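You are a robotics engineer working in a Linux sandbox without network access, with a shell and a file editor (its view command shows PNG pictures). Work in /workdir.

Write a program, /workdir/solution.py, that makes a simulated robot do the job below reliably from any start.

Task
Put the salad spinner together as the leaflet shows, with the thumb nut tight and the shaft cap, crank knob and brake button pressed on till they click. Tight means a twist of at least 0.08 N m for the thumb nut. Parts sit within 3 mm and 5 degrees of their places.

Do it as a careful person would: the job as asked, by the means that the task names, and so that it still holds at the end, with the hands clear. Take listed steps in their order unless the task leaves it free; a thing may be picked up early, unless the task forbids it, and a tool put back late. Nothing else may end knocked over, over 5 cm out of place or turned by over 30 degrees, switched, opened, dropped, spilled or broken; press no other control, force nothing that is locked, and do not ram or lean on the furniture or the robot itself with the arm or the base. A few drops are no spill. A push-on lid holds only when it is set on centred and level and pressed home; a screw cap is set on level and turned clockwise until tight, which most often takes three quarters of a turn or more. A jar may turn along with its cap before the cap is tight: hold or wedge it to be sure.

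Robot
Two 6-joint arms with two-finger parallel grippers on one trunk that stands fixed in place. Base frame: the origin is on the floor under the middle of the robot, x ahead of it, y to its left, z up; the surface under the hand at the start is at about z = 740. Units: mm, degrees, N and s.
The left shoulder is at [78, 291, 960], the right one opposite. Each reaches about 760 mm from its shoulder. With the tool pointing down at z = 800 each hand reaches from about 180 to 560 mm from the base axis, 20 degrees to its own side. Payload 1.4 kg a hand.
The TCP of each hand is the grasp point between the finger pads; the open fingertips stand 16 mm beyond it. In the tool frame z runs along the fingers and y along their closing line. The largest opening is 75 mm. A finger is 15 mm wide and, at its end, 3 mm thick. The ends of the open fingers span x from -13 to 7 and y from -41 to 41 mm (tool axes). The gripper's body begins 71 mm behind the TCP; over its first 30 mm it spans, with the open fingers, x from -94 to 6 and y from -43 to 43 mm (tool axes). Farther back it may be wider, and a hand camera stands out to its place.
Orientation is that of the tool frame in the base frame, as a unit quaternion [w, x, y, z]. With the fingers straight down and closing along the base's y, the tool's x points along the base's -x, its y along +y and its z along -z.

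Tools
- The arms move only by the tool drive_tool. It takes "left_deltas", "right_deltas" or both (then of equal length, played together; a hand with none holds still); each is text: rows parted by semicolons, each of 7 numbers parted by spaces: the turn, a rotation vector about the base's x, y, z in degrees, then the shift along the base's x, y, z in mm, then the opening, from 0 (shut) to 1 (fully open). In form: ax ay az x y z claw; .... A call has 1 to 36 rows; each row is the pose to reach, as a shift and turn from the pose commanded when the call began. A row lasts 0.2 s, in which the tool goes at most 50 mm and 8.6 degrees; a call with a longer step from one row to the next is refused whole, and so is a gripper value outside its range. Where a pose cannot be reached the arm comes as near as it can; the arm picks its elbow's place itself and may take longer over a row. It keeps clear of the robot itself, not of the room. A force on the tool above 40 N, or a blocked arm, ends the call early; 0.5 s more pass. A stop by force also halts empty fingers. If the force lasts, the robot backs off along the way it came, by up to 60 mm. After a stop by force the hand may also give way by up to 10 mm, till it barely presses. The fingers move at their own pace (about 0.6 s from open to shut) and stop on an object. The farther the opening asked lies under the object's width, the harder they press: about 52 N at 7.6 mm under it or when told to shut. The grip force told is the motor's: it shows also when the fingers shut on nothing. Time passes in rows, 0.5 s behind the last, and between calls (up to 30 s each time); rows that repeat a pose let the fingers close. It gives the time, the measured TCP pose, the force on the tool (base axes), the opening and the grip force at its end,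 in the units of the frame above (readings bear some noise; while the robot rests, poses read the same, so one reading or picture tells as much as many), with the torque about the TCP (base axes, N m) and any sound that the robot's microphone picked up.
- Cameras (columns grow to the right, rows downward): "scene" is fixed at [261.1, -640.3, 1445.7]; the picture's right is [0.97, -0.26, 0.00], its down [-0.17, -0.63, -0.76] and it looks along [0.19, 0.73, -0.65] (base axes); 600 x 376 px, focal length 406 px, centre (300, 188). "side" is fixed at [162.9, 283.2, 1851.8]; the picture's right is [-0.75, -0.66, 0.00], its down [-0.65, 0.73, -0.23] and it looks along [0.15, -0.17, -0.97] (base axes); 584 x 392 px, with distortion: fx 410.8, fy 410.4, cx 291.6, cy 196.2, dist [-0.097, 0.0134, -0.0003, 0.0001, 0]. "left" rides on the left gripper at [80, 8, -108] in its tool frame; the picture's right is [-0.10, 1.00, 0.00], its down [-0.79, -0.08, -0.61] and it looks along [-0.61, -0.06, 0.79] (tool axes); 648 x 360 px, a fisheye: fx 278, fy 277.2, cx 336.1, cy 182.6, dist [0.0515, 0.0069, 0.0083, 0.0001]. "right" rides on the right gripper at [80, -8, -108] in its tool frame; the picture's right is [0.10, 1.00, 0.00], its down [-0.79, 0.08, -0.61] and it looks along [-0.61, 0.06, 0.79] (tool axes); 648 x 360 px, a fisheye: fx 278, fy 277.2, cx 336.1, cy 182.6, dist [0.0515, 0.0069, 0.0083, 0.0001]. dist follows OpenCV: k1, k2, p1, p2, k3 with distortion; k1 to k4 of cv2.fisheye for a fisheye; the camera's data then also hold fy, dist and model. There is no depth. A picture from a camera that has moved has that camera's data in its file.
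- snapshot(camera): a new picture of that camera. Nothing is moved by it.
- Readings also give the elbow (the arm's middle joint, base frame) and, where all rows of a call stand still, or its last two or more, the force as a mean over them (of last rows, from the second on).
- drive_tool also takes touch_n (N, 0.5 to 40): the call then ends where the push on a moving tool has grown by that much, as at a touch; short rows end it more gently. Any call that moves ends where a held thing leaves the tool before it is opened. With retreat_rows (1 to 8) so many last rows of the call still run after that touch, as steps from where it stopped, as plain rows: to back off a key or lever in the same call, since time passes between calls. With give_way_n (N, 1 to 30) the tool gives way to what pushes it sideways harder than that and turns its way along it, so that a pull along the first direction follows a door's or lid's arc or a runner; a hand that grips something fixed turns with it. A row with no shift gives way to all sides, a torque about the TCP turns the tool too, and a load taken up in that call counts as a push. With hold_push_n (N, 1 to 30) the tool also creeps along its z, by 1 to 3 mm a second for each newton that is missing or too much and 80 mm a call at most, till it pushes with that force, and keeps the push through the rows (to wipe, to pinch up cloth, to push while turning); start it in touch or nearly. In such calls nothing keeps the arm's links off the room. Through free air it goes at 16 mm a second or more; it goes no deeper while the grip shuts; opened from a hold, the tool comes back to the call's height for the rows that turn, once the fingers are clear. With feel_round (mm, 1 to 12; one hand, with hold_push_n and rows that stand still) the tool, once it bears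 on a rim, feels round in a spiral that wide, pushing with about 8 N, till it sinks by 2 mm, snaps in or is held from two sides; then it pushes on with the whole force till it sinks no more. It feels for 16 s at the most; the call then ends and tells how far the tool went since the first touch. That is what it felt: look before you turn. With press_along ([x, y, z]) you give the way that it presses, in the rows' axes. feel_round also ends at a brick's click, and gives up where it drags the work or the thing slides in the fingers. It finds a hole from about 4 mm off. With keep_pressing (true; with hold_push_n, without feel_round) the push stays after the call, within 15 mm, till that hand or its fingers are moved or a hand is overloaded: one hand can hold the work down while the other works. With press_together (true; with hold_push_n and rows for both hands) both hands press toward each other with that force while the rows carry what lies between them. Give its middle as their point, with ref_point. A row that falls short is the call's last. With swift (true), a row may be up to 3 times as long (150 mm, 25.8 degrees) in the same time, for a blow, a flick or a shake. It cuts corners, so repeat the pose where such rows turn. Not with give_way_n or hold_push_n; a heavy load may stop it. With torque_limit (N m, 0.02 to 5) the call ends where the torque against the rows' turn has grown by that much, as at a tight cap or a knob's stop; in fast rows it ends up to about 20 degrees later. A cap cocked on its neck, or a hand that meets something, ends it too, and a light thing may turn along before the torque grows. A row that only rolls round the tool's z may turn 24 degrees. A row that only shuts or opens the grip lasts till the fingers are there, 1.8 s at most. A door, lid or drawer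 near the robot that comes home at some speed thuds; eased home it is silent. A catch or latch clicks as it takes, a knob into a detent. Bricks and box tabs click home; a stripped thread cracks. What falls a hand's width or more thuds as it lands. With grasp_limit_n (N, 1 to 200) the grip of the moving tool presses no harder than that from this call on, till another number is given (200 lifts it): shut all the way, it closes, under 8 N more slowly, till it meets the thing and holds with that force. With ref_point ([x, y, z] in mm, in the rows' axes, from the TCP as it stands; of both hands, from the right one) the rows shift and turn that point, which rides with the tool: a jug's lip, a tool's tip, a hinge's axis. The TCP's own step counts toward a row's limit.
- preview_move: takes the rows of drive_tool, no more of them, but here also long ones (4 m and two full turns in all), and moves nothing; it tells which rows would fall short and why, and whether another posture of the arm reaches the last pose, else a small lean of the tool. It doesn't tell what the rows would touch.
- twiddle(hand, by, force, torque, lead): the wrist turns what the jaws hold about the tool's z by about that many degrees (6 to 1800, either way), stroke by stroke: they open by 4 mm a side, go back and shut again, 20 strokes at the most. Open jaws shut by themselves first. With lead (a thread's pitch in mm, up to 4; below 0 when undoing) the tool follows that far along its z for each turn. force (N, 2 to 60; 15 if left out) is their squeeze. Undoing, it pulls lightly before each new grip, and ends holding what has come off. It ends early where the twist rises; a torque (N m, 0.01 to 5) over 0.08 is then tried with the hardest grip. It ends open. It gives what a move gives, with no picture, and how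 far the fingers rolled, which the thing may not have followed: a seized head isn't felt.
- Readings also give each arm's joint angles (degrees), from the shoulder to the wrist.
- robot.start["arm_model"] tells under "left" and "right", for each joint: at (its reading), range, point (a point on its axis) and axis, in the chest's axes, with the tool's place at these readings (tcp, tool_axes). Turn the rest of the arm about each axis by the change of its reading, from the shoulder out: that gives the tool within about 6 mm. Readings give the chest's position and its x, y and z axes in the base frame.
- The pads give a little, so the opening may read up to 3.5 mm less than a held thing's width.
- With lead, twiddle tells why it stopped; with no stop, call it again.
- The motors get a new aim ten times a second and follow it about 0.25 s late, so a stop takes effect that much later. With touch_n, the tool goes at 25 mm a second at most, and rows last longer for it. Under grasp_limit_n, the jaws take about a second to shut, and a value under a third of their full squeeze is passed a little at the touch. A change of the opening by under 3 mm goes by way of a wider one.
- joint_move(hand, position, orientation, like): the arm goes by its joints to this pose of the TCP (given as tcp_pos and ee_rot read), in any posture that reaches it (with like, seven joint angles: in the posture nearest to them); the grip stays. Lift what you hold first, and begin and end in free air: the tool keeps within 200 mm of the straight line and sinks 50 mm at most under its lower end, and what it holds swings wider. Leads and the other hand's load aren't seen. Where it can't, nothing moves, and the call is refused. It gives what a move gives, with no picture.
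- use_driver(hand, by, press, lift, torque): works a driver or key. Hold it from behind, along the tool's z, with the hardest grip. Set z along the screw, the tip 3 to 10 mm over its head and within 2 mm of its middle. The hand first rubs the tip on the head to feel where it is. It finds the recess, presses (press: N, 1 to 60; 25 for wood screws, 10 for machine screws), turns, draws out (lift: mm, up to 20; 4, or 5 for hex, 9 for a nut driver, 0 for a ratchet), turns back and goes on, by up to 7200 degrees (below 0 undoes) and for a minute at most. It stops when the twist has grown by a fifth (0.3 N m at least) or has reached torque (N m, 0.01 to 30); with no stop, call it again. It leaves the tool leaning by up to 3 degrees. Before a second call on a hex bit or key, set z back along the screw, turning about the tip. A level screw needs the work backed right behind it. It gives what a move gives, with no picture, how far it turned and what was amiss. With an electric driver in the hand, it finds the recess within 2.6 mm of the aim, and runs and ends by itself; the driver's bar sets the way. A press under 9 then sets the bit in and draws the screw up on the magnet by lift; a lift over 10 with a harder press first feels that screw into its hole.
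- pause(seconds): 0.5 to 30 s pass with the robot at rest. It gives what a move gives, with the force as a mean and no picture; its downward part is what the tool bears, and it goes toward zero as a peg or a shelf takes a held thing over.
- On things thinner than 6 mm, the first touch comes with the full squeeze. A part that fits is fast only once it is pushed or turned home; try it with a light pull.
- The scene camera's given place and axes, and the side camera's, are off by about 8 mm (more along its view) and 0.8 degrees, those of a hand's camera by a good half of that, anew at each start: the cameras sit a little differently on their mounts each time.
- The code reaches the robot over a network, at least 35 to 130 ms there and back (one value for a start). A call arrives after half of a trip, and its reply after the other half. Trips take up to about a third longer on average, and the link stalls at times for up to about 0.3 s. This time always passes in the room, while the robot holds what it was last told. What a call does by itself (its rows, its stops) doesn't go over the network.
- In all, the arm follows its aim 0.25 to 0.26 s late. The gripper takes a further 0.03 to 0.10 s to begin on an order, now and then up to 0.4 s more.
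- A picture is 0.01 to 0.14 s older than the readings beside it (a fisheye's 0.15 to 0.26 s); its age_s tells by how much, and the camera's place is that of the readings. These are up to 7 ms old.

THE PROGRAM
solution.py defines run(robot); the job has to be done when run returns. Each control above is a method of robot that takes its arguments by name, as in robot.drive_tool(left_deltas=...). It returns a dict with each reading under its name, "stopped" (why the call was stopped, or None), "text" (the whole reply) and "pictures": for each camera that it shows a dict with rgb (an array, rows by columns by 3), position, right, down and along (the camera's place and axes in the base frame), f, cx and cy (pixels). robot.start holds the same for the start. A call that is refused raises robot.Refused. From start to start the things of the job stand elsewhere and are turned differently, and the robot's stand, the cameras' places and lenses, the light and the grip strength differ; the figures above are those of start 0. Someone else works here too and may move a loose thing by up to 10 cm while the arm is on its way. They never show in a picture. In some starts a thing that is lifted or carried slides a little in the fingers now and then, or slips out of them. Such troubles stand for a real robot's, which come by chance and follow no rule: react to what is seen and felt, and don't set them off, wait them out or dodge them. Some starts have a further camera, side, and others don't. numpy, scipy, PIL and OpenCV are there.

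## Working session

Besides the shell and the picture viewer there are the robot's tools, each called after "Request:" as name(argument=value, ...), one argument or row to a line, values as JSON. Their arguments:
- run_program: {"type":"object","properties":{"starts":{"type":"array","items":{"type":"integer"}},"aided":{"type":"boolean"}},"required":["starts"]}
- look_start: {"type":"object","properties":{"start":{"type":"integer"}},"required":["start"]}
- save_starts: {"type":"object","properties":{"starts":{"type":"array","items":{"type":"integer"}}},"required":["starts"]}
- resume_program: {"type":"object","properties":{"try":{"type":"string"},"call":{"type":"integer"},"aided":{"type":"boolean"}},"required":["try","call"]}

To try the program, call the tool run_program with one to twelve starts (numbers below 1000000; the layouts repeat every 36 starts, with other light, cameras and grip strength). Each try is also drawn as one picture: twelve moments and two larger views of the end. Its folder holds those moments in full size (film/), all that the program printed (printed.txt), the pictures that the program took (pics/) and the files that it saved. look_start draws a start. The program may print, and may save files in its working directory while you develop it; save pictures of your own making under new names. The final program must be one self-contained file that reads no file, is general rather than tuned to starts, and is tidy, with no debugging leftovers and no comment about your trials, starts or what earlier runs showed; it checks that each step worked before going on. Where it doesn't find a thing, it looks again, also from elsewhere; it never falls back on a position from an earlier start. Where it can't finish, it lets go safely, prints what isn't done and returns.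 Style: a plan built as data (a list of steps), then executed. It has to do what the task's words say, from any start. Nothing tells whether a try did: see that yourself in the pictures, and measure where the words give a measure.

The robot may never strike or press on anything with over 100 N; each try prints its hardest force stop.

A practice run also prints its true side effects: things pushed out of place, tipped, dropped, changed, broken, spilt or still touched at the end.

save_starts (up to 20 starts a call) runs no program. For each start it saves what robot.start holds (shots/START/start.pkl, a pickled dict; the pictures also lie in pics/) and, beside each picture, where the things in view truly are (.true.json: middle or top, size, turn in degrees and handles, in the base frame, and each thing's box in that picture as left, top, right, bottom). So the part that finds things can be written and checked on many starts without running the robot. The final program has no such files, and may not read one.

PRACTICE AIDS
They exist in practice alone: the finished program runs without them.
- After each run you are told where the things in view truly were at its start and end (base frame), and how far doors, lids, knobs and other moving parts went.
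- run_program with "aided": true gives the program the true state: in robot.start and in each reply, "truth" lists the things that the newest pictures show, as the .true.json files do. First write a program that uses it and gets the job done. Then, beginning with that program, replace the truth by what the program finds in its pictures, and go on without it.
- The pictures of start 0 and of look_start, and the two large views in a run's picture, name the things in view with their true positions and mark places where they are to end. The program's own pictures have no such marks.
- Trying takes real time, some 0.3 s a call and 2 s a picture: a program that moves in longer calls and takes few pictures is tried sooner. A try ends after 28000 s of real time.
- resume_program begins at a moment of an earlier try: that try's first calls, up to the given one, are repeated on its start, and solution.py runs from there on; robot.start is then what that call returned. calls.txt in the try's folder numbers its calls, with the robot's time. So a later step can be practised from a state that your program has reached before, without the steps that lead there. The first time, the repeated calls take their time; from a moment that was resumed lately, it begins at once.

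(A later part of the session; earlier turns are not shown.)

```bash
cd /workdir && sed -n 1,420p src/p7*.py
```

```text
# ---------------------------------------------------------------- the job

@dataclass(frozen=True)
class Step:
    """A part goes to a seat on its host. It first touches entry mm above that and waits at hover mm."""
    part: str
    host: str
    seat: tuple
    entry: float
    hover: float
    finish: str

    @property
    def distance(self):
        """From how far to look at it."""
        return 260 if self.part in LARGE else 200


PLAN = [
    Step('basket', 'bowl', (0, 0, 8.4), 12, 45, 'set'),
    Step('disc', 'bowl', (0, 0, 77), 7, 28, 'set'),
    Step('lid', 'bowl', (0, 0, 87), 8, 42, 'set'),
    Step('gear', 'disc', (0, 0, 21.5), 20.5, 28, 'key'),
    Step('cap', 'disc', (0, 0, 34), 8, 16, 'click'),
    Step('wheel', 'lid', (*STUD, 12), 31, 39, 'mesh'),
    Step('nut', 'lid', (*STUD, 33), 10, 18, 'screw'),
    Step('knob', 'wheel', (*CRANK_PIN, 11), 13, 21, 'click'),
    Step('button', 'lid', (*PEG, 11.2), 8, 16, 'click'),
]
ATTEMPTS = 12
CLICK_FORCES = (14, 22, 30)
TURNING = Site((0, 0, 10), 24, 26, room=11, brush=1)
TWISTS = [(6, .2), (10, .25)]  # push and torque limit: to run the nut down, and to tighten it
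PARK = (200, 500, 1000, 50, 0)
SURVEYS = [[(250, 380, 980, 10, 0), (350, 420, 980, -40, 10), (470, 260, 960, -10, 25), (380, 120, 985, 30, 8),
            (340, 50, 980, -40, 18)],
           [(330, 480, 990, 30, 10), (400, 330, 1000, 0, 15), (260, 200, 980, -25, 0), (430, 60, 980, -20, 30)]]


def stand(side, x, y, z, yaw, pitch):
    way = 1 if side == 'left' else -1
    return pose((x, y * way, z), tool_axes(yaw * way, pitch))


class Moved(Trouble):
    """The seat has left its place."""

    def __init__(self):
        super().__init__('the seat is not where it was')


class Builder:
    """Carries out the plan."""

    def __init__(self, robot):
        self.world, readings = World(), dict(robot.start)
        self.arms = [Arm(robot, self.world, side, readings) for side in SIDES]
        self.first_pictures, self.surveys, self.taken_from = robot.start['pictures'], cycle(SURVEYS), None
        self.unsure, self.close_ups, self.tried = set(SMALL), {}, []
        self.parked, self.clicked, self.missed = set(), set(), set()

    # -------- moving and looking

    def other(self, arm):
        return self.arms[arm is self.arms[0]]

    def free_arms(self):
        return [arm for arm in self.arms if not arm.held]

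    def frame(self, name):
        body = self.world.bodies[name]
        return self.arms[SIDES.index(body.carrier)].tool @ body.rest if body.carrier in SIDES else self.world.frame(name)

    def travel(self, arm, goal, opening=FULL_OPENING, alone=True):
        if alone:
            self.park(self.other(arm))
        self.parked.discard(arm)
        load = carry(self.world.bodies[arm.held].rest, SKIN[arm.held]) if arm.held else np.zeros((0, 3))
        opening = 0 if arm.held else opening
        path = Room(arm, self.other(arm)).route(goal, max(arm.width, opening), load)
        arm.opening, arm.trim = opening, np.zeros(6)
        arm.follow(path)

    def park(self, arm):
        if arm not in self.parked:
            self.travel(arm, stand(arm.side, *PARK), alone=False)
            self.parked.add(arm)

    def picture(self, arm, data=None):
        data = data or arm.call('snapshot', camera=arm.side)['pictures'][arm.side]
        stances = self.world.note({a.side: Stance(a.side, a.chain, a.read, a.width) for a in self.arms})
        return Picture(data, arm.side, stances, arm.mount, self.world.gains[arm.side])

    def survey(self):
        pictures = []
        for arm, place in product(self.free_arms(), next(self.surveys)):
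            self.travel(arm, stand(arm.side, *place))
            pictures.append(self.picture(arm))
        return pictures

    def get_bearings(self):
        world, pictures = self.world, [self.picture(arm, self.first_pictures[arm.side]) for arm in self.arms]
        for _ in range(3):
            pictures += self.survey()
            before = world.belief.copy()
            try:
                fit = world.calibrate(pictures)
                break
            except Trouble:
                world.belief, world.bodies, pictures = before, {}, pictures[-10:]
        else:
            raise Trouble('the large parts were not found')
        self.unsure |= {name for name, least in zip(LARGE, (.72, .72, .55, .55)) if fit.share(name) < least}
        for name in SMALL:
            score, foot = world.search(name, pictures)[0]
            if score > .3:
                fit = world.choose(name, pictures, world.rests(name, foot)[:1], reach=6)[0]
                world.put(name, world.frame(name) @ nudge(fit.belief[name]), [3, 3, .3, .3, .3, 0])

    def glance(self, point, distance, earlier=(), elevation=55):
        """A picture of a point from the arm that gets the best view of it."""
        eyes = [self.world.sight(picture).eye for picture in earlier]
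        views = [(*Room(arm).view(point, distance, elevation, eyes), arm) for arm in self.free_arms()]
        cost, goal, arm = min(views, key=lambda view: view[0] + 3 * (view[2] in self.parked))
        if not np.isfinite(cost):
            raise Trouble('there is no room for a look')
        self.travel(arm, goal)
        return self.picture(arm)

    def watch(self, arm, point, distance, ahead):
        """Brings the other arm where it sees a point from the side; returns the arms that see it."""
        watcher = self.other(arm)
        cost, goal = Room(watcher, arm, ahead=ahead).view(point, distance, 30, [carry(arm.tool, EYE)])
        if np.isfinite(cost):
            try:
                self.travel(watcher, goal, alone=False)
                return [arm, watcher]
            except Trouble:
                self.park(watcher)
        return [arm]

    def update(self, pictures, without=(), doubted=None):
        """Fits what is known to new pictures. Things that have left their places are sought nearby."""
        world = self.world
        names = [name for name in world.bodies if name not in without and not {name, world.root(name)} & self.unsure]
        fingers = [(arm.side, way) for arm in self.arms for way in FINGERS if not arm.held]
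        guesses = [(doubted, np.r_[shift, 0, 0, 0]) for shift in ring(3, 4)] if doubted else []
        if 'lid' in names and world.root('lid') == 'bowl' and world.belief.spread('lid')[5] > 1.8:
            guesses += [('lid', np.r_[np.zeros(5), yaw]) for yaw in (-14, -7, 7, 14)]
        guesses += [guess for name in TOOTHED if name in names and world.belief.spread(name)[5] > 4
                    for guess in phases(name)]
        fit = world.fit(pictures, names + fingers, guesses=guesses)
        if fit.evidence(*names) > 60 and fit.share(*names) < .6:
            wide = world.refit(pictures, names + fingers)
            fit = wide if wide.share(*names) > fit.share(*names) + .1 else fit
        gone = [name for name in names if name in COLOUR
                and fit.refutes(world.group(name), name in LARGE, .13 if name in self.missed else .22)]
        self.missed.update(gone)
        if gone:
            fit = world.fit(pictures, [name for name in names if world.root(name) not in gone] + fingers)
        world.accept(fit)
        for name in gone:
            self.unsure.add(name)
            self.seek(self.top() if name == 'bowl' else name, pictures)
        return fit

    def need_bowl(self):
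        if 'bowl' in self.unsure:
            raise Moved

    def top(self):
        """The uppermost large part of what has been built."""
        return next(name for name in LARGE if self.world.root(name) == 'bowl')

    def seek(self, name, pictures, anywhere=False):
        """Looks for a thing round its last place, and takes note if it has moved. Tells whether it was seen."""
        world = self.world
        known = name in world.bodies
        score, foot = world.search(name, pictures, None if anywhere or not known else world.middle(name))[0]
        if score < {'bowl': .2}.get(name, .3 if name in LARGE else .45):
            return False
        root, way = (world.root(name), norm((foot - world.middle(name))[:2])) if known else (name, np.inf)
        if way > 4 + SHAPES[name].radius / (1.8 if name == 'basket' else 2.5):
            world.put(root, pose(foot, world.frame(root)[:3, :3] if root == 'bowl' else np.eye(3)), [8, 8, .3, .2, .2, 0])
            self.unsure.add(root)
        if way > 20 + SHAPES[name].radius / 2.5:
            self.close_ups[root] = []
        return True

    def locate(self, name):
        """Looks at a loose part, or at what has been built, from several sides until its pose is certain."""
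        world, self.close_ups[name] = self.world, []
        seen = self.top() if name == 'bowl' else name
        self.unsure.add(name)
        distance, misses = 240 if name in LARGE else 175, 0
        for _ in range(8):
            if name not in world.bodies or misses > 1:
                pictures, misses = self.survey(), 0
                self.update(pictures)
                if not self.seek(seen, pictures, anywhere=True):
                    break
            picture = self.glance(world.middle(seen), 290 if misses else distance, self.close_ups[name])
            self.update([picture])
            if not self.seek(seen, [picture]):
                misses += 1
                continue
            pictures = self.close_ups[name] = self.close_ups[name][-2:] + [picture]
            if len(pictures) > 1 and self.identify(name, seen, pictures):
                self.unsure.discard(name)
                return self.find_crank(pictures) if name == 'wheel' else None
        raise Trouble(f'the {name} was not found')

    def find_crank(self, pictures):
        """Looks down on the wheel from further sides until its pin is plain to see."""
        world = self.world
        while world.root('wheel') not in self.unsure and world.find_pin(pictures, 0) < 3.5 and len(pictures) < 5:
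            pictures = pictures + [self.glance(world.middle('wheel'), 165, pictures, 75)]
            world.belief.loosen('wheel', 5 * np.eye(6)[5])
            self.update(pictures[-1:])

    def identify(self, name, seen, pictures):
        """Works out how a thing lies; tells whether the pictures leave no doubt."""
        world, before = self.world, self.world.bodies[name]
        foot = world.search(seen, pictures, world.middle(seen), 40)[0][1]
        places = [foot, *(foot + ring(22, 4) if seen == 'basket' else ())]
        if name in LARGE:
            places.append(np.r_[before.rest[:2, 3], foot[2]])
        if name == 'bowl':
            options = [(pose(place, before.rest[:3, :3]), [10, 10, .3, .2, .2, 0], 0) for place in places]
            if seen == 'lid':
                world.bodies[name] = Body(None, options[0][0])
                world.turn_to('lid', world.find_handle(pictures, world.frame('lid')))
                world.belief.loosen('lid', 8 * np.eye(6)[5])
        else:
            options = [option for place in places for option in world.rests(name, place)]
            if name == 'lid':
                options = [(world.find_handle(pictures, rest), *others) for rest, *others in options]
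        fit, lead = world.choose(name, pictures, options, reach=24 if name in LARGE else 10, along={seen} - {name})
        if fit.share(seen) < (.35 if name in LARGE else .45) or (lead < .08 and len(pictures) < 3):
            world.bodies[name] = before
            return False
        world.accept(fit)
        self.tell_ends(name, pictures)
        return True

    def tell_ends(self, name, pictures):
        """Settles what the outline leaves open: which end is the top, or where the wheel's pin is."""
        world = self.world
        if name == 'wheel':
            world.find_pin(pictures, 2.5)
        elif name == 'gear' and world.frame(name)[:3, 2] @ [-.3, 0, 1] < 0:
            world.turn_over(name)
        elif name in TUMBLING[1:] and world.upside_down(name, pictures):
            world.turn_over(name)

    # -------- taking and setting down

    def goals(self, step):
        """The poses in which a part may end, and what speaks against each."""
        yaws = np.arange(0, 360, 15) + 7
        goals = self.world.frame(step.host) @ pose(step.seat, about(Z, yaws))
        spots = {'lid': ((STUD, 1), (PEG, .3)), 'wheel': ((CRANK_PIN, .3),)}.get(step.part, ())
        costs = np.zeros(len(goals))
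        for spot, weight in spots:
            stretch = np.min([norm((carry(goals, [[*spot, 0]])[:, 0] - arm.chain.base)[:, :2]) for arm in self.arms], 0)
            costs += weight * (np.maximum(stretch - 470, 0) / 32) ** 2
        return goals, costs - costs.min()

    def choose_move(self, step):
        """The next move for a part, and whether it ends on the seat."""
        planner, frame = Planner(self.arms, step.part, self.tried), self.world.frame(step.part)
        goals, costs = self.goals(step)
        direct = planner.direct(frame, goals, costs, step.hover)
        if direct and direct.cost < 22:
            return direct, True
        detour = planner.by_way_of(frame, goals, costs, step.hover)
        if direct and (not detour or direct.cost < detour.cost + 4):
            return direct, True
        if not detour:
            raise Trouble(f'the {step.part} cannot be gripped')
        return detour, False

    def aim_anew(self, step):
        """The best way to the seat with the part as it is held."""
        last, (goals, costs) = self.tried[-1], self.goals(step)
        grasps = np.array([inverse(self.world.bodies[step.part].rest)] * len(goals))
        move = Room(last.arm).best(last.site, costs, grasps, goals, (0, step.hover), 0)
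        if not move:
            raise Trouble(f'the {step.part} has to be taken another way')
        return move

    def take(self, name, move):
        world, arm, site = self.world, move.arm, move.site
        self.tried.append(move)
        planned = world.frame(name)
        skin, spot = carry(planned, SKIN[name]), carry(planned, site.point)
        lift = skin[norm((skin - spot)[:, :2]) < 45, 2].max() + 14 - spot[2]
        self.travel(arm, shifted(planned @ move.grasp, Z * lift), site.width + site.room)
        world.belief.loosen(name, [1, 1, .2, 0, 0, 0])
        picture = self.picture(arm)
        share = self.update([picture], doubted=name).share(name)
        if name not in self.unsure and name in SMALL:
            self.tell_ends(name, self.close_ups.get(name, []) + [picture])
        if {name, 'bowl'} & self.unsure:
            self.tried.pop()
        if share < .35 or name in self.unsure or norm(turn_of(world.frame(name)[:3, :3] @ planned[:3, :3].T)) > 20:
            self.unsure.add(name)
            raise Trouble(f'the {name} does not lie as it seemed')
        self.need_bowl()
        target = world.frame(name) @ move.grasp
        arm.settle(shifted(target, Z * lift), 1.2)
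        arm.glide(target, -lift)
        if norm((arm.tool - target)[:3, 3]) > 5:
            arm.rise(lift)
            raise Trouble(f'the hand does not get to the {name}')
        arm.set_fingers(0, grasp_limit_n=site.force)
        self.unsure.add(name)
        if not -4.5 < arm.width - site.width < 3:
            arm.set_fingers(site.width + site.room)
            arm.rise(lift)
            raise Trouble(f'the fingers missed the {name}')
        self.taken_from = world.frame(name)
        rest = inverse(arm.tool) @ self.taken_from
        world.put(name, shifted(rest, -Y * carry(rest, site.point)[1]),
                  [.8, .8, .8, 1.5, 1.5, min(SHAPES[name].period, 5)], arm.side)
        arm.held, arm.held_width = name, arm.width
        self.unsure.discard(name)
        arm.rise(lift + 12)

    def let_go(self, arm, lift, host=None):
        name, frame = arm.held, self.frame(arm.held)
        arm.held = None
        self.world.put(name, inverse(self.world.frame(host)) @ frame if host else frame,
                       [2, 2, 2, 3, 3, SHAPES[name].twist / 2], host)
        self.unsure.add(name)
        if not arm.opening:
            arm.set_fingers(arm.held_width + RELEASE_ROOM)
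        arm.rise(lift)

    def set_down(self, arm, goal):
        target = goal @ inverse(self.world.bodies[arm.held].rest)
        self.travel(arm, shifted(target, 24 * Z))
        arm.glide(target, -24)
        self.let_go(arm, 40)

    # -------- mounting

    def seat(self, step):
        """The pose on the seat that is nearest to the part's own."""
        host, axes = self.world.frame(step.host), self.frame(step.part)[:3, :3]
        seat = pose(carry(host, step.seat), between(axes[:, 2], host[:3, 2]) @ axes)
        if step.finish == 'mesh' and self.world.root(step.part) in SIDES:
            gear, pitch = self.world.frame('gear'), SHAPES['wheel'].period
            line = heading(seat[:3, 3] - gear[:3, 3])
            phase = (line - heading(gear[:3, 0])) / SHAPES['gear'].period
            seat = seat @ pose(axes=about(Z, wrapped(line + 180 - (.5 - phase) * pitch - heading(seat[:3, 0]), pitch)))
        return seat

    def above_seat(self, step):
        return (self.frame(step.part) - self.seat(step))[2, 3]

    def jostled(self):
        """Allows for what a touch may have done to the things built so far."""
        for name, spread in (('bowl', [1, 1, 0, 0, 0, 0]), ('lid', [.2, .2, .1, .1, .1, 2]),
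                             ('gear', [0, 0, 0, 0, 0, 5]), ('wheel', [0, 0, 0, 0, 0, 2])):
            if name in self.world.bodies and self.world.root(name) == 'bowl':
                self.world.belief.loosen(name, spread)

    def see_in_hand(self, step, pictures):
        """Finds the held part and its host in pictures."""
        world, name = self.world, step.part
        self.update(pictures, [name])
        self.need_bowl()
        if step.host == 'wheel':
            self.tell_ends('wheel', pictures)
        world.belief.loosen(name, [.4, .4, .4, .7, .7, min(SHAPES[name].period, 2)])
        fit = world.fit(pictures, [name])
        if fit.share(name) < .47:
            body, changes = world.bodies[name], [(0, 0 * Z), *product((-12, 12, -25, 25), [0 * Z])]
            changes += product([0], (-5 * X, 5 * X, -5 * Z, 5 * Z))
            options = [(shifted(spun(body.rest, np.array(self.tried[-1].site.tip), about(Y, swing)), slide),
                        [3, 3, 3, *[5 if swing else 3] * 2, SHAPES[name].twist], .08 * bool(swing))
                       for swing, slide in changes]
            options.append((body.rest, world.belief.spread(name), -.08))
            fit = world.choose(name, pictures, options, body.carrier)[0]
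        if fit.share(name) < .3:
            raise Trouble(f'the {name} does not sit in the hand as it should')
        world.accept(fit)

    def approach(self, step, move):
        """Brings the held part over its seat, higher than all that is built; returns the arms that see it."""
        world, arm = self.world, move.arm
        seated = move.goal @ inverse(world.bodies[step.part].rest)
        top = max(carry(world.frame(name), SKIN[name])[:, 2].max() for name in world.group('bowl'))
        path = Room(arm).climb(shifted(seated, Z * step.hover), seated[2, 3] + top + 20 - move.goal[2, 3])
        self.travel(arm, arm.tool_at(path[-1]))
        point = np.r_[move.goal[:2, 3], max(move.goal[2, 3] + step.hover, BOARD_TOP + 100)]
        return self.watch(arm, point, step.distance, [path[0]])

    def line_up(self, step, move, eyes):
        """Brings the held part right over its seat; returns the tool's pose there."""
        arm, tolerance = move.arm, 1. if step.finish == 'set' else .55
        for again in range(5):
            self.see_in_hand(step, [self.picture(eye) for eye in eyes])
            if norm((self.seat(step) - move.goal)[:2, 3]) > 16:
                raise Moved
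            target = shifted(self.seat(step), Z * step.hover) @ inverse(self.world.bodies[step.part].rest)
            miss = norm((self.frame(step.part) - self.seat(step))[:2, 3])
            skew = norm(turn_of(target[:3, :3] @ arm.tool[:3, :3].T))
            if again and miss < tolerance and skew < 1.5:
                break
            way = shifted(target, np.outer((0, -step.hover), Z))
            if Room(arm).clearances(way, arm.joints_for(way), arm.held_width + RELEASE_ROOM).min() < 0:
                raise Trouble(f'the {step.part} has turned in the hand')
            arm.settle(target, tolerance)
            if again and miss < 2 and skew < 3:
                break
        return target

    def sink(self, arm, step, hover):
```

```bash
cd /workdir && sed -n 420,640p src/p7*.py
```

```text
    def sink(self, arm, step, hover):
        """Lowers the part until it bears, feeling for the way in where it stands on something."""
        free, arm.clicked = step.hover - step.entry - 2, False
        arm.glide(shifted(hover, -Z * free), -free)
        self.jostled()
        arm.press(3, rows=8 + round(step.entry / 3))
        if self.above_seat(step) > step.entry - 2.5:
            arm.press(8, rows=4, feel_round=4)
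            arm.press(3, rows=6)
        for sweep in {'key': (35, -70, 70, -70), 'mesh': (6, -12, 12, -12)}.get(step.finish, ()):
            if self.above_seat(step) > 3:
                arm.press(3, path=arm.swing(self.frame(step.part)[:3, 3], sweep))
        down = -5 < self.above_seat(step) < (step.entry - 2 if step.finish in ('click', 'screw') else 3)
        down = down and (step.finish != 'click' or self.click(arm, step))
        arm.relax()
        if not down:
            arm.rise(step.hover - self.above_seat(step))
        return down

    def click(self, arm, step):
        """Presses ever harder until the part has clicked, easing off each time so as not to jerk it loose."""
        for force in CLICK_FORCES:
            arm.press(force, rows=10)
            arm.press(3, rows=6)
            if arm.clicked or norm((self.frame(step.part) - self.seat(step))[:3, 3]) > 6:
                break
        return arm.clicked

    def mount(self, step, move):
        arm, eyes = move.arm, self.approach(step, move)
        if not any(self.sink(arm, step, self.line_up(step, move, eyes)) for _ in range(3)):
            raise Trouble(f'the {step.part} does not go on')
        for _ in range(3):
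            arm.set_fingers(arm.held_width + RELEASE_ROOM)
            if step.finish != 'click' or arm.clicked:
                break
            arm.set_fingers(0)
            self.click(arm, step)
        if arm.clicked:
            self.clicked.add(step.part)
        self.let_go(arm, 45, step.host)
        self.check(step, [self.picture(eye) for eye in eyes], 1)

    def check(self, step, pictures, doubt):
        """Finds a part at its seat in pictures. If it sits as it should, it counts with its host from then on."""
        world, name, twist = self.world, step.part, SHAPES[step.part].twist
        self.update(pictures, [name])
        self.need_bowl()
        seat, before = inverse(world.frame(step.host)) @ self.seat(step), world.bodies[name]
        options = [(seat @ pose(Z * lift), [*[1.6 * doubt] * 5, twist], 0) for lift in (0, THREAD_CAUGHT, step.entry)]
        fit = world.choose(name, pictures, options, step.host, reach=4 * doubt)[0]
        off = inverse(seat) @ world.bodies[name].rest @ nudge(fit.belief[name])
        highest = THREAD_CAUGHT + 1.8 if step.finish == 'screw' else 2.2
        if (fit.share(name) > .3 and norm(off[:2, 3]) < 2.5 and off[2, 3] < highest and tilt_of(off[:3, 2]) < 4
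                and (step.finish != 'click' or name in self.clicked)):
            world.accept(fit)
            world.put(name, seat @ pose(off[:3, 3] * Z * (step.finish == 'screw'), about(Z, heading(off[:3, 0]))),
                      [.5, .5, .5 if step.finish == 'screw' else .12, .2, .2, twist / 5], step.host)
            self.unsure.discard(name)
        elif doubt == 1:
            world.bodies[name] = before
        else:
            world.put(name, world.frame(step.host) @ seat @ off, [1, 1, 1, 2, 2, twist / 2])
            if fit.share(name) > .45:
                self.unsure.discard(name)

    def look_at_seat(self, step):
        """Has a closer look where a part was last known to be at its seat."""
        world, name, seat = self.world, step.part, self.seat(step)
        if self.carrier(name) == step.host or norm((world.frame(name) - seat)[:2, 3]) < 20 + SHAPES[name].radius / 2:
            world.bodies[name] = Body(step.host, inverse(world.frame(step.host)) @ seat)
            pictures = self.close_ups[name] = [self.glance(seat[:3, 3], step.distance)]
            pictures.append(self.glance(seat[:3, 3], step.distance, pictures))
            if name == 'lid':
                world.turn_to(name, world.find_handle(pictures, world.frame(name)))
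            self.check(step, pictures, 6 if name in LARGE else 3)

    def stroke(self, arm, sweep, push, torque):
        """Takes the nut, turns it along a sweep and lets go. Returns the turn, and whether the nut held against it."""
        world = self.world
        nut, lid = world.frame('nut')[:3, 3], world.frame('lid')
        arm.circle(shifted(sweep, nut), 0)
        arm.set_fingers(0, grasp_limit_n=TURNING.force)
        if abs(arm.width - TURNING.width) > 4:
            arm.set_fingers(TURNING.width + TURNING.room)
            self.unsure.add('nut')
            raise Trouble('the fingers missed the nut')
        start = arm.tool
        stopped = arm.press(push, path=arm.swing(nut, -STROKE_STEP * (len(sweep) - 1)), torque_limit=torque)['stopped']
        change = arm.tool @ inverse(start)
        turned = (45 - heading(change[:3, 0])) % 360 - 45
        arm.set_fingers(TURNING.width + TURNING.room)
        world.bodies['lid'].rest = world.bodies['lid'].rest @ pose(axes=about(Z, wrapped(
            heading(carry(change, nut) - lid[:3, 3]) - heading(nut - lid[:3, 3]))))
        self.jostled()
        world.belief.loosen('wheel', 5 * np.eye(6)[5])
        return turned, bool(stopped)

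    def tighten(self, step):
        """Screws the nut down stroke by stroke, until it has reached its seat and twice held against the twist."""
        world, name = self.world, step.part
        seat, nut = self.seat(step), world.frame(name)[:3, 3]
        _, sweep, arm = min(((*Room(arm, without=[name]).strokes(seat, TURNING), arm) for arm in self.arms),
                            key=lambda option: option[0])
        if sweep is None:
            raise Trouble('there is no room to turn the nut')
        door = arm.chain.margin(arm.joints_for(shifted(sweep, nut + 30 * Z))).argmax()
        self.travel(arm, shifted(sweep[door], nut + 24 * Z), TURNING.width + TURNING.room)
        self.update([self.picture(arm)])
        self.need_bowl()
        nut = world.frame(name)[:3, 3]
        arm.settle(shifted(sweep[door], nut + 24 * Z), 1)
        arm.glide(shifted(sweep[door], nut), -24)
        holds, total = 0, 0
        try:
            while holds < 2:
                lid, nut = world.frame('lid'), world.frame(name)[:3, 3]
                turned, stopped = self.stroke(arm, sweep, *TWISTS[holds])
                total += max(turned, 30)
                drop = min(turned / 360 * THREAD_PITCH, max(self.above_seat(step), 0))
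                world.bodies[name].rest = shifted(world.bodies[name].rest, -Z * drop)
                world.belief.loosen(name, [0, 0, .15, 0, 0, 0])
                fit = self.update([self.picture(arm)])
                dragged = wrapped(heading(lid[:3, 0]) - heading(world.frame('lid')[:3, 0]))
                self.note(turned, stopped, dragged, fit)
                self.need_bowl()
                if total > 10 * 360 or (fit.refutes([name], False) and not stopped):
                    self.unsure.add(name)
                    raise Trouble('the nut does not go down')
                holds = holds + 1 if (stopped or dragged > 4) and self.above_seat(step) < 1.3 else 0
        finally:
            arm.circle(shifted(sweep, nut if 'bowl' in self.unsure else world.frame(name)[:3, 3]), door)
            arm.rise(45)

    def note(self, *values):
        pass

    def recover(self):
        """Frees the hands after a mishap."""
        for arm in self.arms:
            arm.aim = None
            if arm.held and arm.width < arm.held_width - 5:
                name, frame = arm.held, self.frame(arm.held)
                arm.held, arm.opening = None, arm.held_width + RELEASE_ROOM
                below = np.r_[frame[:2, 3], self.world.ground(frame[:3, 3], True)]
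                self.world.put(name, pose(below, between(frame[:3, 2], Z) @ frame[:3, :3]), [8, 8, 1, 1, 1, 0])
                self.unsure.add(name)
                arm.rise(30)
            elif arm.held:
                if 'bowl' in self.unsure:
                    with suppress(Trouble):
                        self.locate('bowl')
                planner, frame = Planner([arm], arm.held, []), self.frame(arm.held)
                grasp, site = inverse(self.world.bodies[arm.held].rest), self.tried[-1].site
                pitch = np.degrees(np.arctan2(-grasp[2, 0], -grasp[2, 2]))
                holds = [(planner.rooms[0], site, np.zeros(1), grasp[None], np.array([pitch]))]
                move = cheapest(planner.set_down(holds, spot) for _, spot in planner.free_spots(frame, 5))
                self.set_down(arm, move.goal if move else shifted(self.taken_from, Z))

    def carrier(self, name):
        return self.world.bodies[name].carrier if name in self.world.bodies else None

    def advance(self, step):
        """Takes a step as far as one grasp allows."""
        name = step.part
        if 'bowl' in self.unsure:
            self.locate('bowl')
        if step.host == 'wheel' and self.carrier(name) is None:
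            self.find_crank([])
        if name in self.unsure and name in self.world.bodies:
            self.look_at_seat(step)
        if name in self.unsure:
            self.locate(name)
        self.need_bowl()
        if self.carrier(name) in SIDES:
            self.mount(step, self.aim_anew(step))
        elif self.carrier(name) is None:
            move, last = self.choose_move(step)
            self.take(name, move)
            if last:
                self.mount(step, move)
            else:
                self.set_down(move.arm, move.goal)
                self.tried = []

    def carry_out(self, step):
        self.tried, self.missed, upset = [], set(), False
        for _ in range(ATTEMPTS):
            try:
                if upset:
                    self.recover()
                upset = False
                self.advance(step)
                if self.carrier(step.part) == step.host and step.part not in self.unsure:
                    return self.tighten(step) if step.finish == 'screw' else None
            except Trouble as trouble:
                upset = upset or not isinstance(trouble, Moved)
                print(f'{step.part}: {trouble}')
        raise Trouble(f'the {step.part} could not be brought home')

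    def clear_hands(self):
        for action in (self.recover, *(partial(self.park, arm) for arm in self.arms)):
            try:
                action()
            except Trouble as trouble:
                print(f'While clearing the hands: {trouble}')


def run(robot):
    builder, left = Builder(robot), list(PLAN)
    try:
        builder.get_bearings()
        while left:
            builder.carry_out(left[0])
            left.pop(0)
        print('The salad spinner is put together.')
    except (Trouble, ArithmeticError, LookupError, ValueError) as trouble:
        print(f'Stopped: {trouble}. Not done:', ', '.join(step.part for step in left))
    builder.clear_hands()
```

```bash
cd /workdir && cat src/p5*.py; cat src/dev.py; cat offl.py
```

```text
# ---------------------------------------------------------------- the arms

FULL_OPENING = 75.
LAG = np.array([.18, .45, .3, .2, .2, .2])
PRELOAD = np.array([.9, 1.3, 1.3, 1.1, 1., 1.])


class Slip(Trouble):
    """A held part has left the fingers."""


class Arm:
    """One arm. Joint angles are as read; tool poses are true ones, by what the world believes."""

    def __init__(self, robot, world, side, readings):
        self.robot, self.world, self.side, self.readings = robot, world, side, readings
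        self.chain = Chain(readings['arm_model'][side], readings['chest position'])
        self.aim, self.opening, self.held, self.held_width = self.read, FULL_OPENING, None, 0.
        self.lead, self.trim, self.clicked = np.zeros(6), np.zeros(6), False
        camera = readings['pictures'][side]
        axes = Rotation.from_matrix(np.array([camera['right'], camera['down'], camera['along']]).T).as_matrix()
        self.mount = inverse(self.read) @ pose(camera['position'], axes)

    @property
    def read(self):
        axes = Rotation.from_quat(np.roll(self.readings[self.side + '_ee_rot'], -1)).as_matrix()
        return pose(self.readings[self.side + '_tcp_pos'], axes)

    @property
    def joints(self):
        return self.chain.joints(self.read)

    @property
    def width(self):
        return self.readings[self.side + '_width']

    @property
    def tool(self):
        return self.tool_at(self.joints)

    def errors(self, joints):
        belief, last = self.world.belief, self.world.stances.get(self.side)
        errors = belief[self.side, 'zero'] + belief[self.side, 'sag'] * self.chain.weight_torques(joints)
        if last is None:
            return errors
        return errors + belief[last.stray] * np.exp(-norm(joints - last.joints) / STRAY_RANGE)[..., None]

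    def tool_at(self, joints):
        return shifted(self.chain.tool(joints + self.errors(joints)), self.world.belief[self.side, 'base'])

    def joints_for(self, tool, rough=False):
        true = self.chain.joints(shifted(tool, -self.world.belief[self.side, 'base']))
        guess = true - self.world.belief[self.side, 'zero']
        return guess if rough else true - self.errors(guess)

    def outward(self, place):
        return heading(place - self.chain.base)

    def call(self, control, **arguments):
        try:
            reply = getattr(self.robot, control)(**arguments)
        except self.robot.Refused as refusal:
            raise Trouble(f'the robot refused a move: {refusal}') from None
        self.readings.update(reply)
        for sound in re.findall('snap|click|pop', str(reply.get('heard'))):
            self.clicked = sound != 'pop'
        if self.held and self.opening == 0 and self.width < self.held_width - 5:
            self.aim = None
            raise Slip(f'the {self.held} slipped out')
        return reply

    def relax(self):
        """Makes the measured pose the commanded one, which takes the load off."""
        read, self.lead, self.trim = self.read, np.zeros(6), np.zeros(6)
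        self.call('joint_move', hand=self.side, position=read[:3, 3].tolist(),
                  orientation=np.roll(Rotation.from_matrix(read[:3, :3]).as_quat(), 1).tolist(),
                  like=list(self.readings[self.side + '_joint angles']))
        self.aim = read

    def drive(self, poses, origin, **options):
        rows = np.c_[turn_of(poses[:, :3, :3] @ origin[:3, :3].T), poses[:, :3, 3] - origin[:3, 3],
                     np.full(len(poses), self.opening / FULL_OPENING)]
        text = ';'.join(' '.join(f'{value:.3f}' for value in row) for row in rows)
        self.aim = None
        return self.call('drive_tool', **{self.side + '_deltas': text}, **options)

    def rows_along(self, path):
        """Poses to command along a path of joint angles, with the joints' friction made up for."""
        rows = []
        for start, end in zip([self.joints, *path], path):
            tools = self.chain.tool(np.linspace(start, end, 9))
            effort = 8 * max(norm(np.diff(tools[:, :3, 3], axis=0)).max() / 38,
                             norm(turn_of(tools[1:, :3, :3] @ np.swapaxes(tools[:-1, :3, :3], 1, 2))).max() / 7.6)
            parts = np.linspace(0, 1, 2 if effort <= 1 else math.ceil(1.6 * effort) + 1)[1:]
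            parts -= .5 * np.sin(2 * np.pi * parts) / (2 * np.pi)
            self.lead = np.where(abs(end - start) > .15, LAG * np.sign(end - start), self.lead)
            rows += list(start + np.outer(parts, end - start) + self.lead + self.trim)
        return self.chain.tool(np.array(rows))

    def follow(self, path):
        if self.aim is None:
            self.relax()
        poses = self.rows_along([*path, path[-1]])
        for part in np.array_split(poses, math.ceil(len(poses) / 16)):
            if self.aim is None:
                self.relax()
            reply = self.drive(part, self.aim)
            short = 'out of reach' in reply['text']
            if reply['stopped'] or (short and norm((self.read - part[-1])[:3, 3]) > 10):
                raise Trouble(f'the {self.side} arm did not get through')
            self.aim = None if short else part[-1]

    def glide(self, target, height):
        """Goes straight up or down by a height to the target, as far as the arm reaches."""
        ways = np.linspace(-height, 0, math.ceil(abs(height) / 12) + 1)[1:]
        path = self.joints_for(shifted(target, np.outer(ways, Z)))
        path = path[np.minimum.accumulate(self.chain.margin(path)) > -2]
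        if len(path):
            self.follow(path)

    def rise(self, height):
        self.glide(shifted(self.tool, Z * height), height)

    def settle(self, target, tolerance):
        """Comes to the target with every joint moving as it would on the way further down."""
        goal = self.joints_for(target)
        if self.chain.margin(goal) < -2:
            raise Trouble(f'the {self.side} arm does not reach')
        sinking = self.joints_for(shifted(target, -Z)) - goal
        backs = np.where(sinking > -.002, 1, -1) * np.maximum(PRELOAD, np.outer(range(6, 40, 2), abs(sinking)))
        back = backs[np.argmax(self.tool_at(goal - backs)[:, 2, 3] > target[2, 3] + 5)]
        for _ in range(6):
            self.follow(goal - np.outer([1, 1, .7, .45, .25, .1, .02, 0], back))
            miss = (self.tool - target)[:3, 3]
            if norm(miss[:2]) < tolerance and abs(miss[2]) < 2:
                return
            self.trim = np.clip(self.trim + .7 * (goal - self.joints), -1.5, 1.5)

    def swing(self, centre, degrees):
        """The joint path that turns the tool about the upright through a point."""
        angles = np.linspace(0, degrees, math.ceil(abs(degrees) / 7.5) + 1)[1:]
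        return self.joints_for(spun(self.tool, centre, about(Z, angles)))

    def circle(self, tools, last):
        """Goes along poses that lie round a part, from the nearest of them to the one named."""
        first = np.argmax(tools[:, :3, 1] @ self.tool[:3, 1])
        self.follow(self.joints_for(tools[np.linspace(first, last, abs(last - first) + 1).round().astype(int)]))

    def press(self, force, rows=10, path=None, **options):
        """Pushes straight down with a force, standing still or along a path."""
        here = self.read
        lower = self.chain.tool(self.joints_for(shifted(self.tool, -5 * Z)))
        if path is None:
            poses = np.array([here] * rows)
        else:
            origin = self.chain.tool(self.joints + self.lead + self.trim)
            poses, here = self.rows_along(path), origin
        return self.drive(poses, here, hold_push_n=force, press_along=unit((lower - self.read)[:3, 3]).tolist(),
                          **options)

    def set_fingers(self, opening, **options):
        if self.aim is None:
            self.relax()
        aim, self.opening = self.aim, min(opening, FULL_OPENING)
        self.drive(aim[None], aim, **options)
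        self.aim = aim




# ================================================================ development harness (not part of the final program)
import pickle, time, os, traceback, functools, glob
np.set_printoptions(precision=1, suppress=True, linewidth=220)
FULL={'bowl':'spinner bowl','basket':'spinner basket','disc':'drive disc','lid':'spinner lid','wheel':'crank wheel','gear':'small gear','cap':'shaft cap','nut':'thumb nut','knob':'crank knob','button':'brake button','board':'spinner board'}
class D:
    log=None; n=0; truth={}; B=None; t0=time.time(); pics=0; calls=[]; sim=0; cpu=0
def L(*a):
    print('[%d %ds]'%(D.n,time.time()-D.t0),*[('%.2f'%x if isinstance(x,(float,np.floating)) else x) for x in a],file=D.log,flush=True)
def tr(n):
    t=D.truth.get(FULL[n]); return '' if t is None else 'T%s y%d t%d'%([int(x) for x in t['centre']],t['yaw'],t['tilt'])
def est(n):
    T=D.B.frame(n); return '%s E%s y%.0f t%.1f %s'%(n,carry(T,Z*SHAPES[n].height/2),heading(T[:3,0]),tilt_of(T[:3,2]),tr(n))
class Proxy:
    def __init__(s,r): s.r=r; s.start=r.start; s.Refused=r.Refused
    def __getattr__(s,name):
        def f(**kw):
            D.n+=1
            if time.time()-D.t0>MAXREAL: raise SystemError('time is up')
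            try: r=getattr(s.r,name)(**kw)
            except s.r.Refused as e: L('REFUSED',name,e); raise
            for t in r.get('truth',[]): D.truth[t['name']]=t
            ex=[l for l in r['text'].split('\n') if not l.startswith(('time','left_','right_','chest','left joints','right joints','taken'))]
            if ex: L('  reply',ex)
            D.calls.append((D.n,name,kw,{k:v for k,v in r.items() if k not in('pictures','text')}))
            return r
        return f
def wrap(cls,name,after=None,before=None):
    f=getattr(cls,name)
    @functools.wraps(f)
    def g(self,*a,**k):
        if before: before(self,*a,**k)
        r=f(self,*a,**k)
        if after: after(self,r,*a,**k)
        return r
    setattr(cls,name,g)
def draw(W,pictures,belief,tag):
    for p in pictures:
        S=W.sight(p,belief); k=2; im=(255*(cv2.resize(p.rgb,None,fx=k,fy=k,interpolation=cv2.INTER_CUBIC).clip(0,255)/255)**.8).astype(np.uint8)
        for n in list(W.bodies)+[(p.side,1),(p.side,-1)]:
            P,uv,nm,c=S.outline(n)
            if not len(P): continue
            off,w=p.edges(uv,nm,c,1.5)
            for (u,v),o,ww in zip(uv,off,w): cv2.circle(im,(int(((u+.5)*k-.5)*16),int(((v+.5)*k-.5)*16)),14,(0,255,255) if ww>.15 and abs(o)<.8 else (255,0,255),-1,cv2.LINE_AA,4)
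        cv2.imwrite('o%04d_%s.jpg'%(p.n,p.side),im[...,::-1],[1,88])
def state(B):
    W=B.world
    return dict(mean=W.belief.mean.copy(),cov=W.belief.cov.copy(),at=dict(W.belief.at),bodies={n:(b.carrier,b.rest.copy()) for n,b in W.bodies.items()},count=W.count,gains=W.gains,
      stances={h:(s.read,s.width,s.stray) for h,s in W.stances.items()},unsure=set(B.unsure),clicked=set(B.clicked),parked=[a.side for a in B.parked],truth=dict(D.truth),n=D.n,
      readings={k:v for k,v in B.arms[0].readings.items() if k!='pictures'},arms=[{k:v for k,v in a.__dict__.items() if k not in('robot','world','chain','readings')} for a in B.arms])
def restore(B,s):
    W=B.world; W.belief.mean,W.belief.cov,W.belief.at=s['mean'],s['cov'],s['at']; W.bodies={n:Body(*b) for n,b in s['bodies'].items()}; W.count=s['count']; W.gains=s['gains']
    B.arms[0].readings.update(s['readings'])
    for a,d in zip(B.arms,s['arms']): a.__dict__.update(d)
    W.stances={h:Stance(h,B.arms[SIDES.index(h)].chain,*v) for h,v in s['stances'].items()}; B.unsure=s['unsure']; B.clicked=s.get('clicked',set()); B.parked={a for a in B.arms if a.side in s['parked']}; D.truth=s['truth']; D.n=s['n']
def first(run):
    k=run.split('start')[-1]
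    return pickle.load(open((glob.glob('/workdir/runs/*_start%s/first.pkl'%k)+['/workdir/shots/%s/start.pkl'%k])[0],'rb'))
def checkpoint(B,tag):
    pickle.dump(state(B),open('state_%s.pkl'%tag,'wb')); L('== checkpoint',tag,'call',D.n)
def on_picture(B,p,arm,data=None):
    p.n=D.n; D.pics+=1; raw=data or arm.readings['pictures'][arm.side]
    pickle.dump(dict(pic=raw,side=arm.side,state=state(B)),open('p%04d_%s.pkl'%(D.n,arm.side),'wb'))
def shares(f): return ' '.join('%s:%.2f/%d'%(n if isinstance(n,str) else 'f',f.share(n),e) for n,e in f.expected.items() if e>6)
def install():
    wrap(Builder,'picture',on_picture)
    wrap(Builder,'update',lambda B,f,P,*a,**k:(L('  update',[p.side[0] for p in P],shares(f)),draw(B.world,P,None,'')))
    wrap(World,'calibrate',lambda W,f,P:(L('calibrated',shares(f)),draw(W,P,None,'')))
    wrap(World,'choose',lambda W,r,n,P,*a,**k:(L('  choose',n,r[0].share(n),'lead',r[1]),len(P)<5 and draw(W,P,r[0].belief,'')))
    wrap(World,'search',lambda W,r,n,P,*a,**k:L('  search',n,len(P),[(round(float(s),2),f.round()) for s,f in r[:2]]) if len(P)>3 or r[0][0]<.6 else None)
    wrap(World,'find_pin',lambda W,r,P,h:L('  pin',len(P),'habit',h,'lead',r,est('wheel')))
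    wrap(World,'turn_over',lambda W,r,n:L('  turned over',n))
    wrap(Builder,'get_bearings',lambda B,r:[L('  ',est(n)) for n in B.world.bodies])
    wrap(Builder,'carry_out',None,lambda B,s:checkpoint(B,s.part))
    wrap(Builder,'tighten',None,lambda B,s:(checkpoint(B,'tighten'),setattr(D,'step',s)))
    wrap(Builder,'clear_hands',None,lambda B:(L('clearing'),L(''.join(traceback.format_exception(D.exc))) if getattr(D,'exc',0) else 0))
    co=Builder.carry_out
    def guarded(B,s):
        try: return co(B,s)
        except Exception as e: D.exc=e; raise
    Builder.carry_out=guarded
    wrap(Builder,'locate',lambda B,r,n:L('located',est(n)))
    def mv(B,r,step):
        m,last=r; T=m.goal@m.grasp; P=B.world.frame(step.part)@m.grasp
        L('move',step.part,m.arm.side,'last' if last else 'relay','cost',m.cost,'site',m.site.point,'pick',m.arm.joints_for(P).round(),'pitch %.0f'%tilt_of(-P[:3,2]),'goal',m.goal[:3,3].round(),m.arm.joints_for(T).round(),'pitch %.0f tilt %.0f yaw %.0f'%(tilt_of(-T[:3,2]),tilt_of(m.goal[:3,2]),heading(m.goal[:3,0])))
    wrap(Builder,'choose_move',mv)
    wrap(Builder,'take',lambda B,r,n,m:L('took',est(n),'w',m.arm.width))
    wrap(Builder,'see_in_hand',lambda B,r,s,P:(L('  in hand',est(s.part),'miss',(B.frame(s.part)-B.seat(s))[:3,3],'|',est(s.host)),draw(B.world,P,None,'')))
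    wrap(Builder,'check',lambda B,r,s,P,d:L('checked',B.carrier(s.part),est(s.part)))
    wrap(Builder,'sink',None,lambda B,a,s,h:setattr(D,'step',s))
    wrap(Arm,'settle',lambda a,r,t,tol:L('  settled',(a.tool-t)[:3,3],'trim',np.array2string(a.trim,precision=2)))
    wrap(Arm,'set_fingers',lambda a,r,o,**k:L('  fingers',o,a.width,'tool',a.tool[:3,3]) if k and a.held is None and not getattr(D,'quiet',0) else None)
    def pr(a,r,force,rows=10,path=None,**k):
        if not getattr(D,'quiet',0): L('  press',force,k,'turn' if path is not None else '','off',(D.B.frame(D.step.part)-D.B.seat(D.step))[:3,3],'F',r[a.side+'_contact_force'],'w',a.width,tr(D.step.part))
    wrap(Arm,'press',pr)
    Builder.note=lambda B,t,s,d,f:checkpoint(B,'stroke%d'%D.n) or L('  stroke',t,s,'dragged',d,'above',B.above_seat(PLAN_NUT),'share',f.share('nut'),est('nut'),est('lid'),'T',[B.arms[0].readings[h+'_torque'][2] for h in SIDES])
    wrap(Builder,'watch',lambda B,r,a,*x:L('  watch',len(r),B.other(a).tool[:3,3],B.other(a).joints.round()))
    wrap(Room,'strokes',lambda R,r,*a:L('  strokes',R.arm.side,r[0],r[1] is not None and ((len(r[1])-1)*6,'pitch %.0f'%tilt_of(-r[1][0,:3,2]))))
    init=Trouble.__init__
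    def trouble(s,*a):
        init(s,*a); L('TROUBLE',*a); D.troubles+=1
        if D.troubles>MAXT: raise RuntimeError('too many troubles')
    Trouble.__init__=trouble
final_run=run; PLAN_NUT=PLAN[6]
def run(robot):
    D.log=open('log.txt','w'); D.t0=time.time(); D.n=0; D.calls=[]; D.pics=0; D.troubles=0; D.exc=None; D.truth={t['name']:t for t in robot.start.get('truth',[])}
    if not getattr(D,'installed',0): install(); D.installed=1
    P=Proxy(robot); init=Builder.__init__; plan=list(PLAN); bearings=Builder.get_bearings
    def start(B,r):
        D.B=B
        if RESUME:
            s=pickle.load(open('/workdir/runs/%s/state_%s.pkl'%RESUME,'rb')); P.start=first(RESUME[0]); init(B,P); restore(B,s)
        else: init(B,r); pickle.dump(r.start,open('first.pkl','wb'))
    Builder.__init__=start
    names=[s.part for s in PLAN]
    if UNTIL: del PLAN[names.index(UNTIL)+1:]
    if RESUME:
        Builder.get_bearings=lambda B:None; del PLAN[:names.index(RESUME[1] if RESUME[1] in names else 'nut')]
    PLAN[:]=[s for s in PLAN if s.part not in SKIP]
    try: (EXPERIMENT or final_run)(P)
    except Exception: traceback.print_exc(); traceback.print_exc(file=D.log)
    finally:
        Builder.__init__=init; PLAN[:]=plan; Builder.get_bearings=bearings
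        pickle.dump(D.calls,open('calls.pkl','wb')); L('END pics',D.pics,'cpu',time.process_time()); print('calls',D.n,'pics',D.pics,'real %ds'%(time.time()-D.t0))
MAXREAL=3300; SKIP=(); RESUME=None; UNTIL=None; MAXT=3; EXPERIMENT=None

def odd(robot):
    B=Builder(robot); B.get_bearings()
    def mount(step,move):
        arm=move.arm
        B.see_in_hand(step,[B.picture(arm)]); L('ODD DONE',est(step.part))
        if step is not steps[-1]: B.recover()
        raise StopIteration
    B.mount=mount
    parts=ONLY or [n for n in ('disc','lid')+SMALL if FULL[n] in D.truth and D.truth[FULL[n]]['tilt']>4 and not (n in('disc','nut') and D.truth[FULL[n]]['tilt']<100)]
    L('odd parts',parts)
    steps=[Step(n,'bowl',(0,0,100) if n in('disc','lid','gear','cap') else (-40,0,115),10,20,'set') for n in parts]
    for s in steps:
        try: B.carry_out(s)
        except Trouble as t: L('GAVE UP',t)
        except StopIteration: pass
ONLY=()
# offline access to a run's pictures and states
import sys,pickle,glob,numpy as np
src=''.join(open(f).read() for f in sorted(glob.glob('/workdir/src/p*.py')))+open('/workdir/src/dev.py').read()
exec(compile(src,'sol','exec'))
D.log=sys.stdout
class Fake:
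    Refused=ValueError
def folder(run): return glob.glob('/workdir/runs/%s*'%run)[0]
def builder(s,run):
    r=Fake(); r.start=first(folder(run)); B=Builder(r); restore(B,s); D.B=B; return B
def at(run,tag): return builder(pickle.load(open(folder(run)+'/state_%s.pkl'%tag,'rb')),run)
def pic(run,n,B=None):
    d=pickle.load(open(glob.glob(folder(run)+'/p%04d_*.pkl'%n)[0],'rb')); B2=builder(d['state'],run)
    p=Picture(d['pic'],d['side'],dict(B2.world.stances),B2.arms[SIDES.index(d['side'])].mount,B2.world.gains[d['side']]); p.n=n
    return B2,p
def show(W,pics,belief=None,crop=None,k=2,dots=True):
    ims=[]
    for p in pics:
        S=W.sight(p,belief); im=(255*(cv2.resize(p.rgb,None,fx=k,fy=k,interpolation=cv2.INTER_CUBIC).clip(0,255)/255)**.8).astype(np.uint8)
        for n in (list(W.bodies)+[(p.side,1),(p.side,-1)])*dots:
            P,uv,nm,c=S.outline(n)
            if not len(P): continue
            off,w=p.edges(uv,nm,c,1.5)
            for (u,v),o,ww in zip(uv,off,w): cv2.circle(im,(int(((u+.5)*k-.5)*16),int(((v+.5)*k-.5)*16)),20,(0,255,255) if ww>.15 and abs(o)<.8 else (255,0,255),-1,cv2.LINE_AA,4)
        if crop is not None:
            u,v=(S.project(np.array(crop,float)[None])[0]*k).astype(int); im=cv2.getRectSubPix(im,(600,450),(float(u),float(v)))
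        ims.append(im)
    return ims
def sheet(ims,cols=3):
    while len(ims)%cols and len(ims)>cols: ims.append(0*ims[0])
    cv2.imwrite('/workdir/tmp/v.png',np.vstack([np.hstack(ims[i:i+cols]) for i in range(0,len(ims),cols)])[...,::-1])

def pics(run,*ns):
    B,p=pic(run,ns[-1]); P=[pic(run,n)[1] for n in ns[:-1]]+[p]
    D.B=B; return B,P
```

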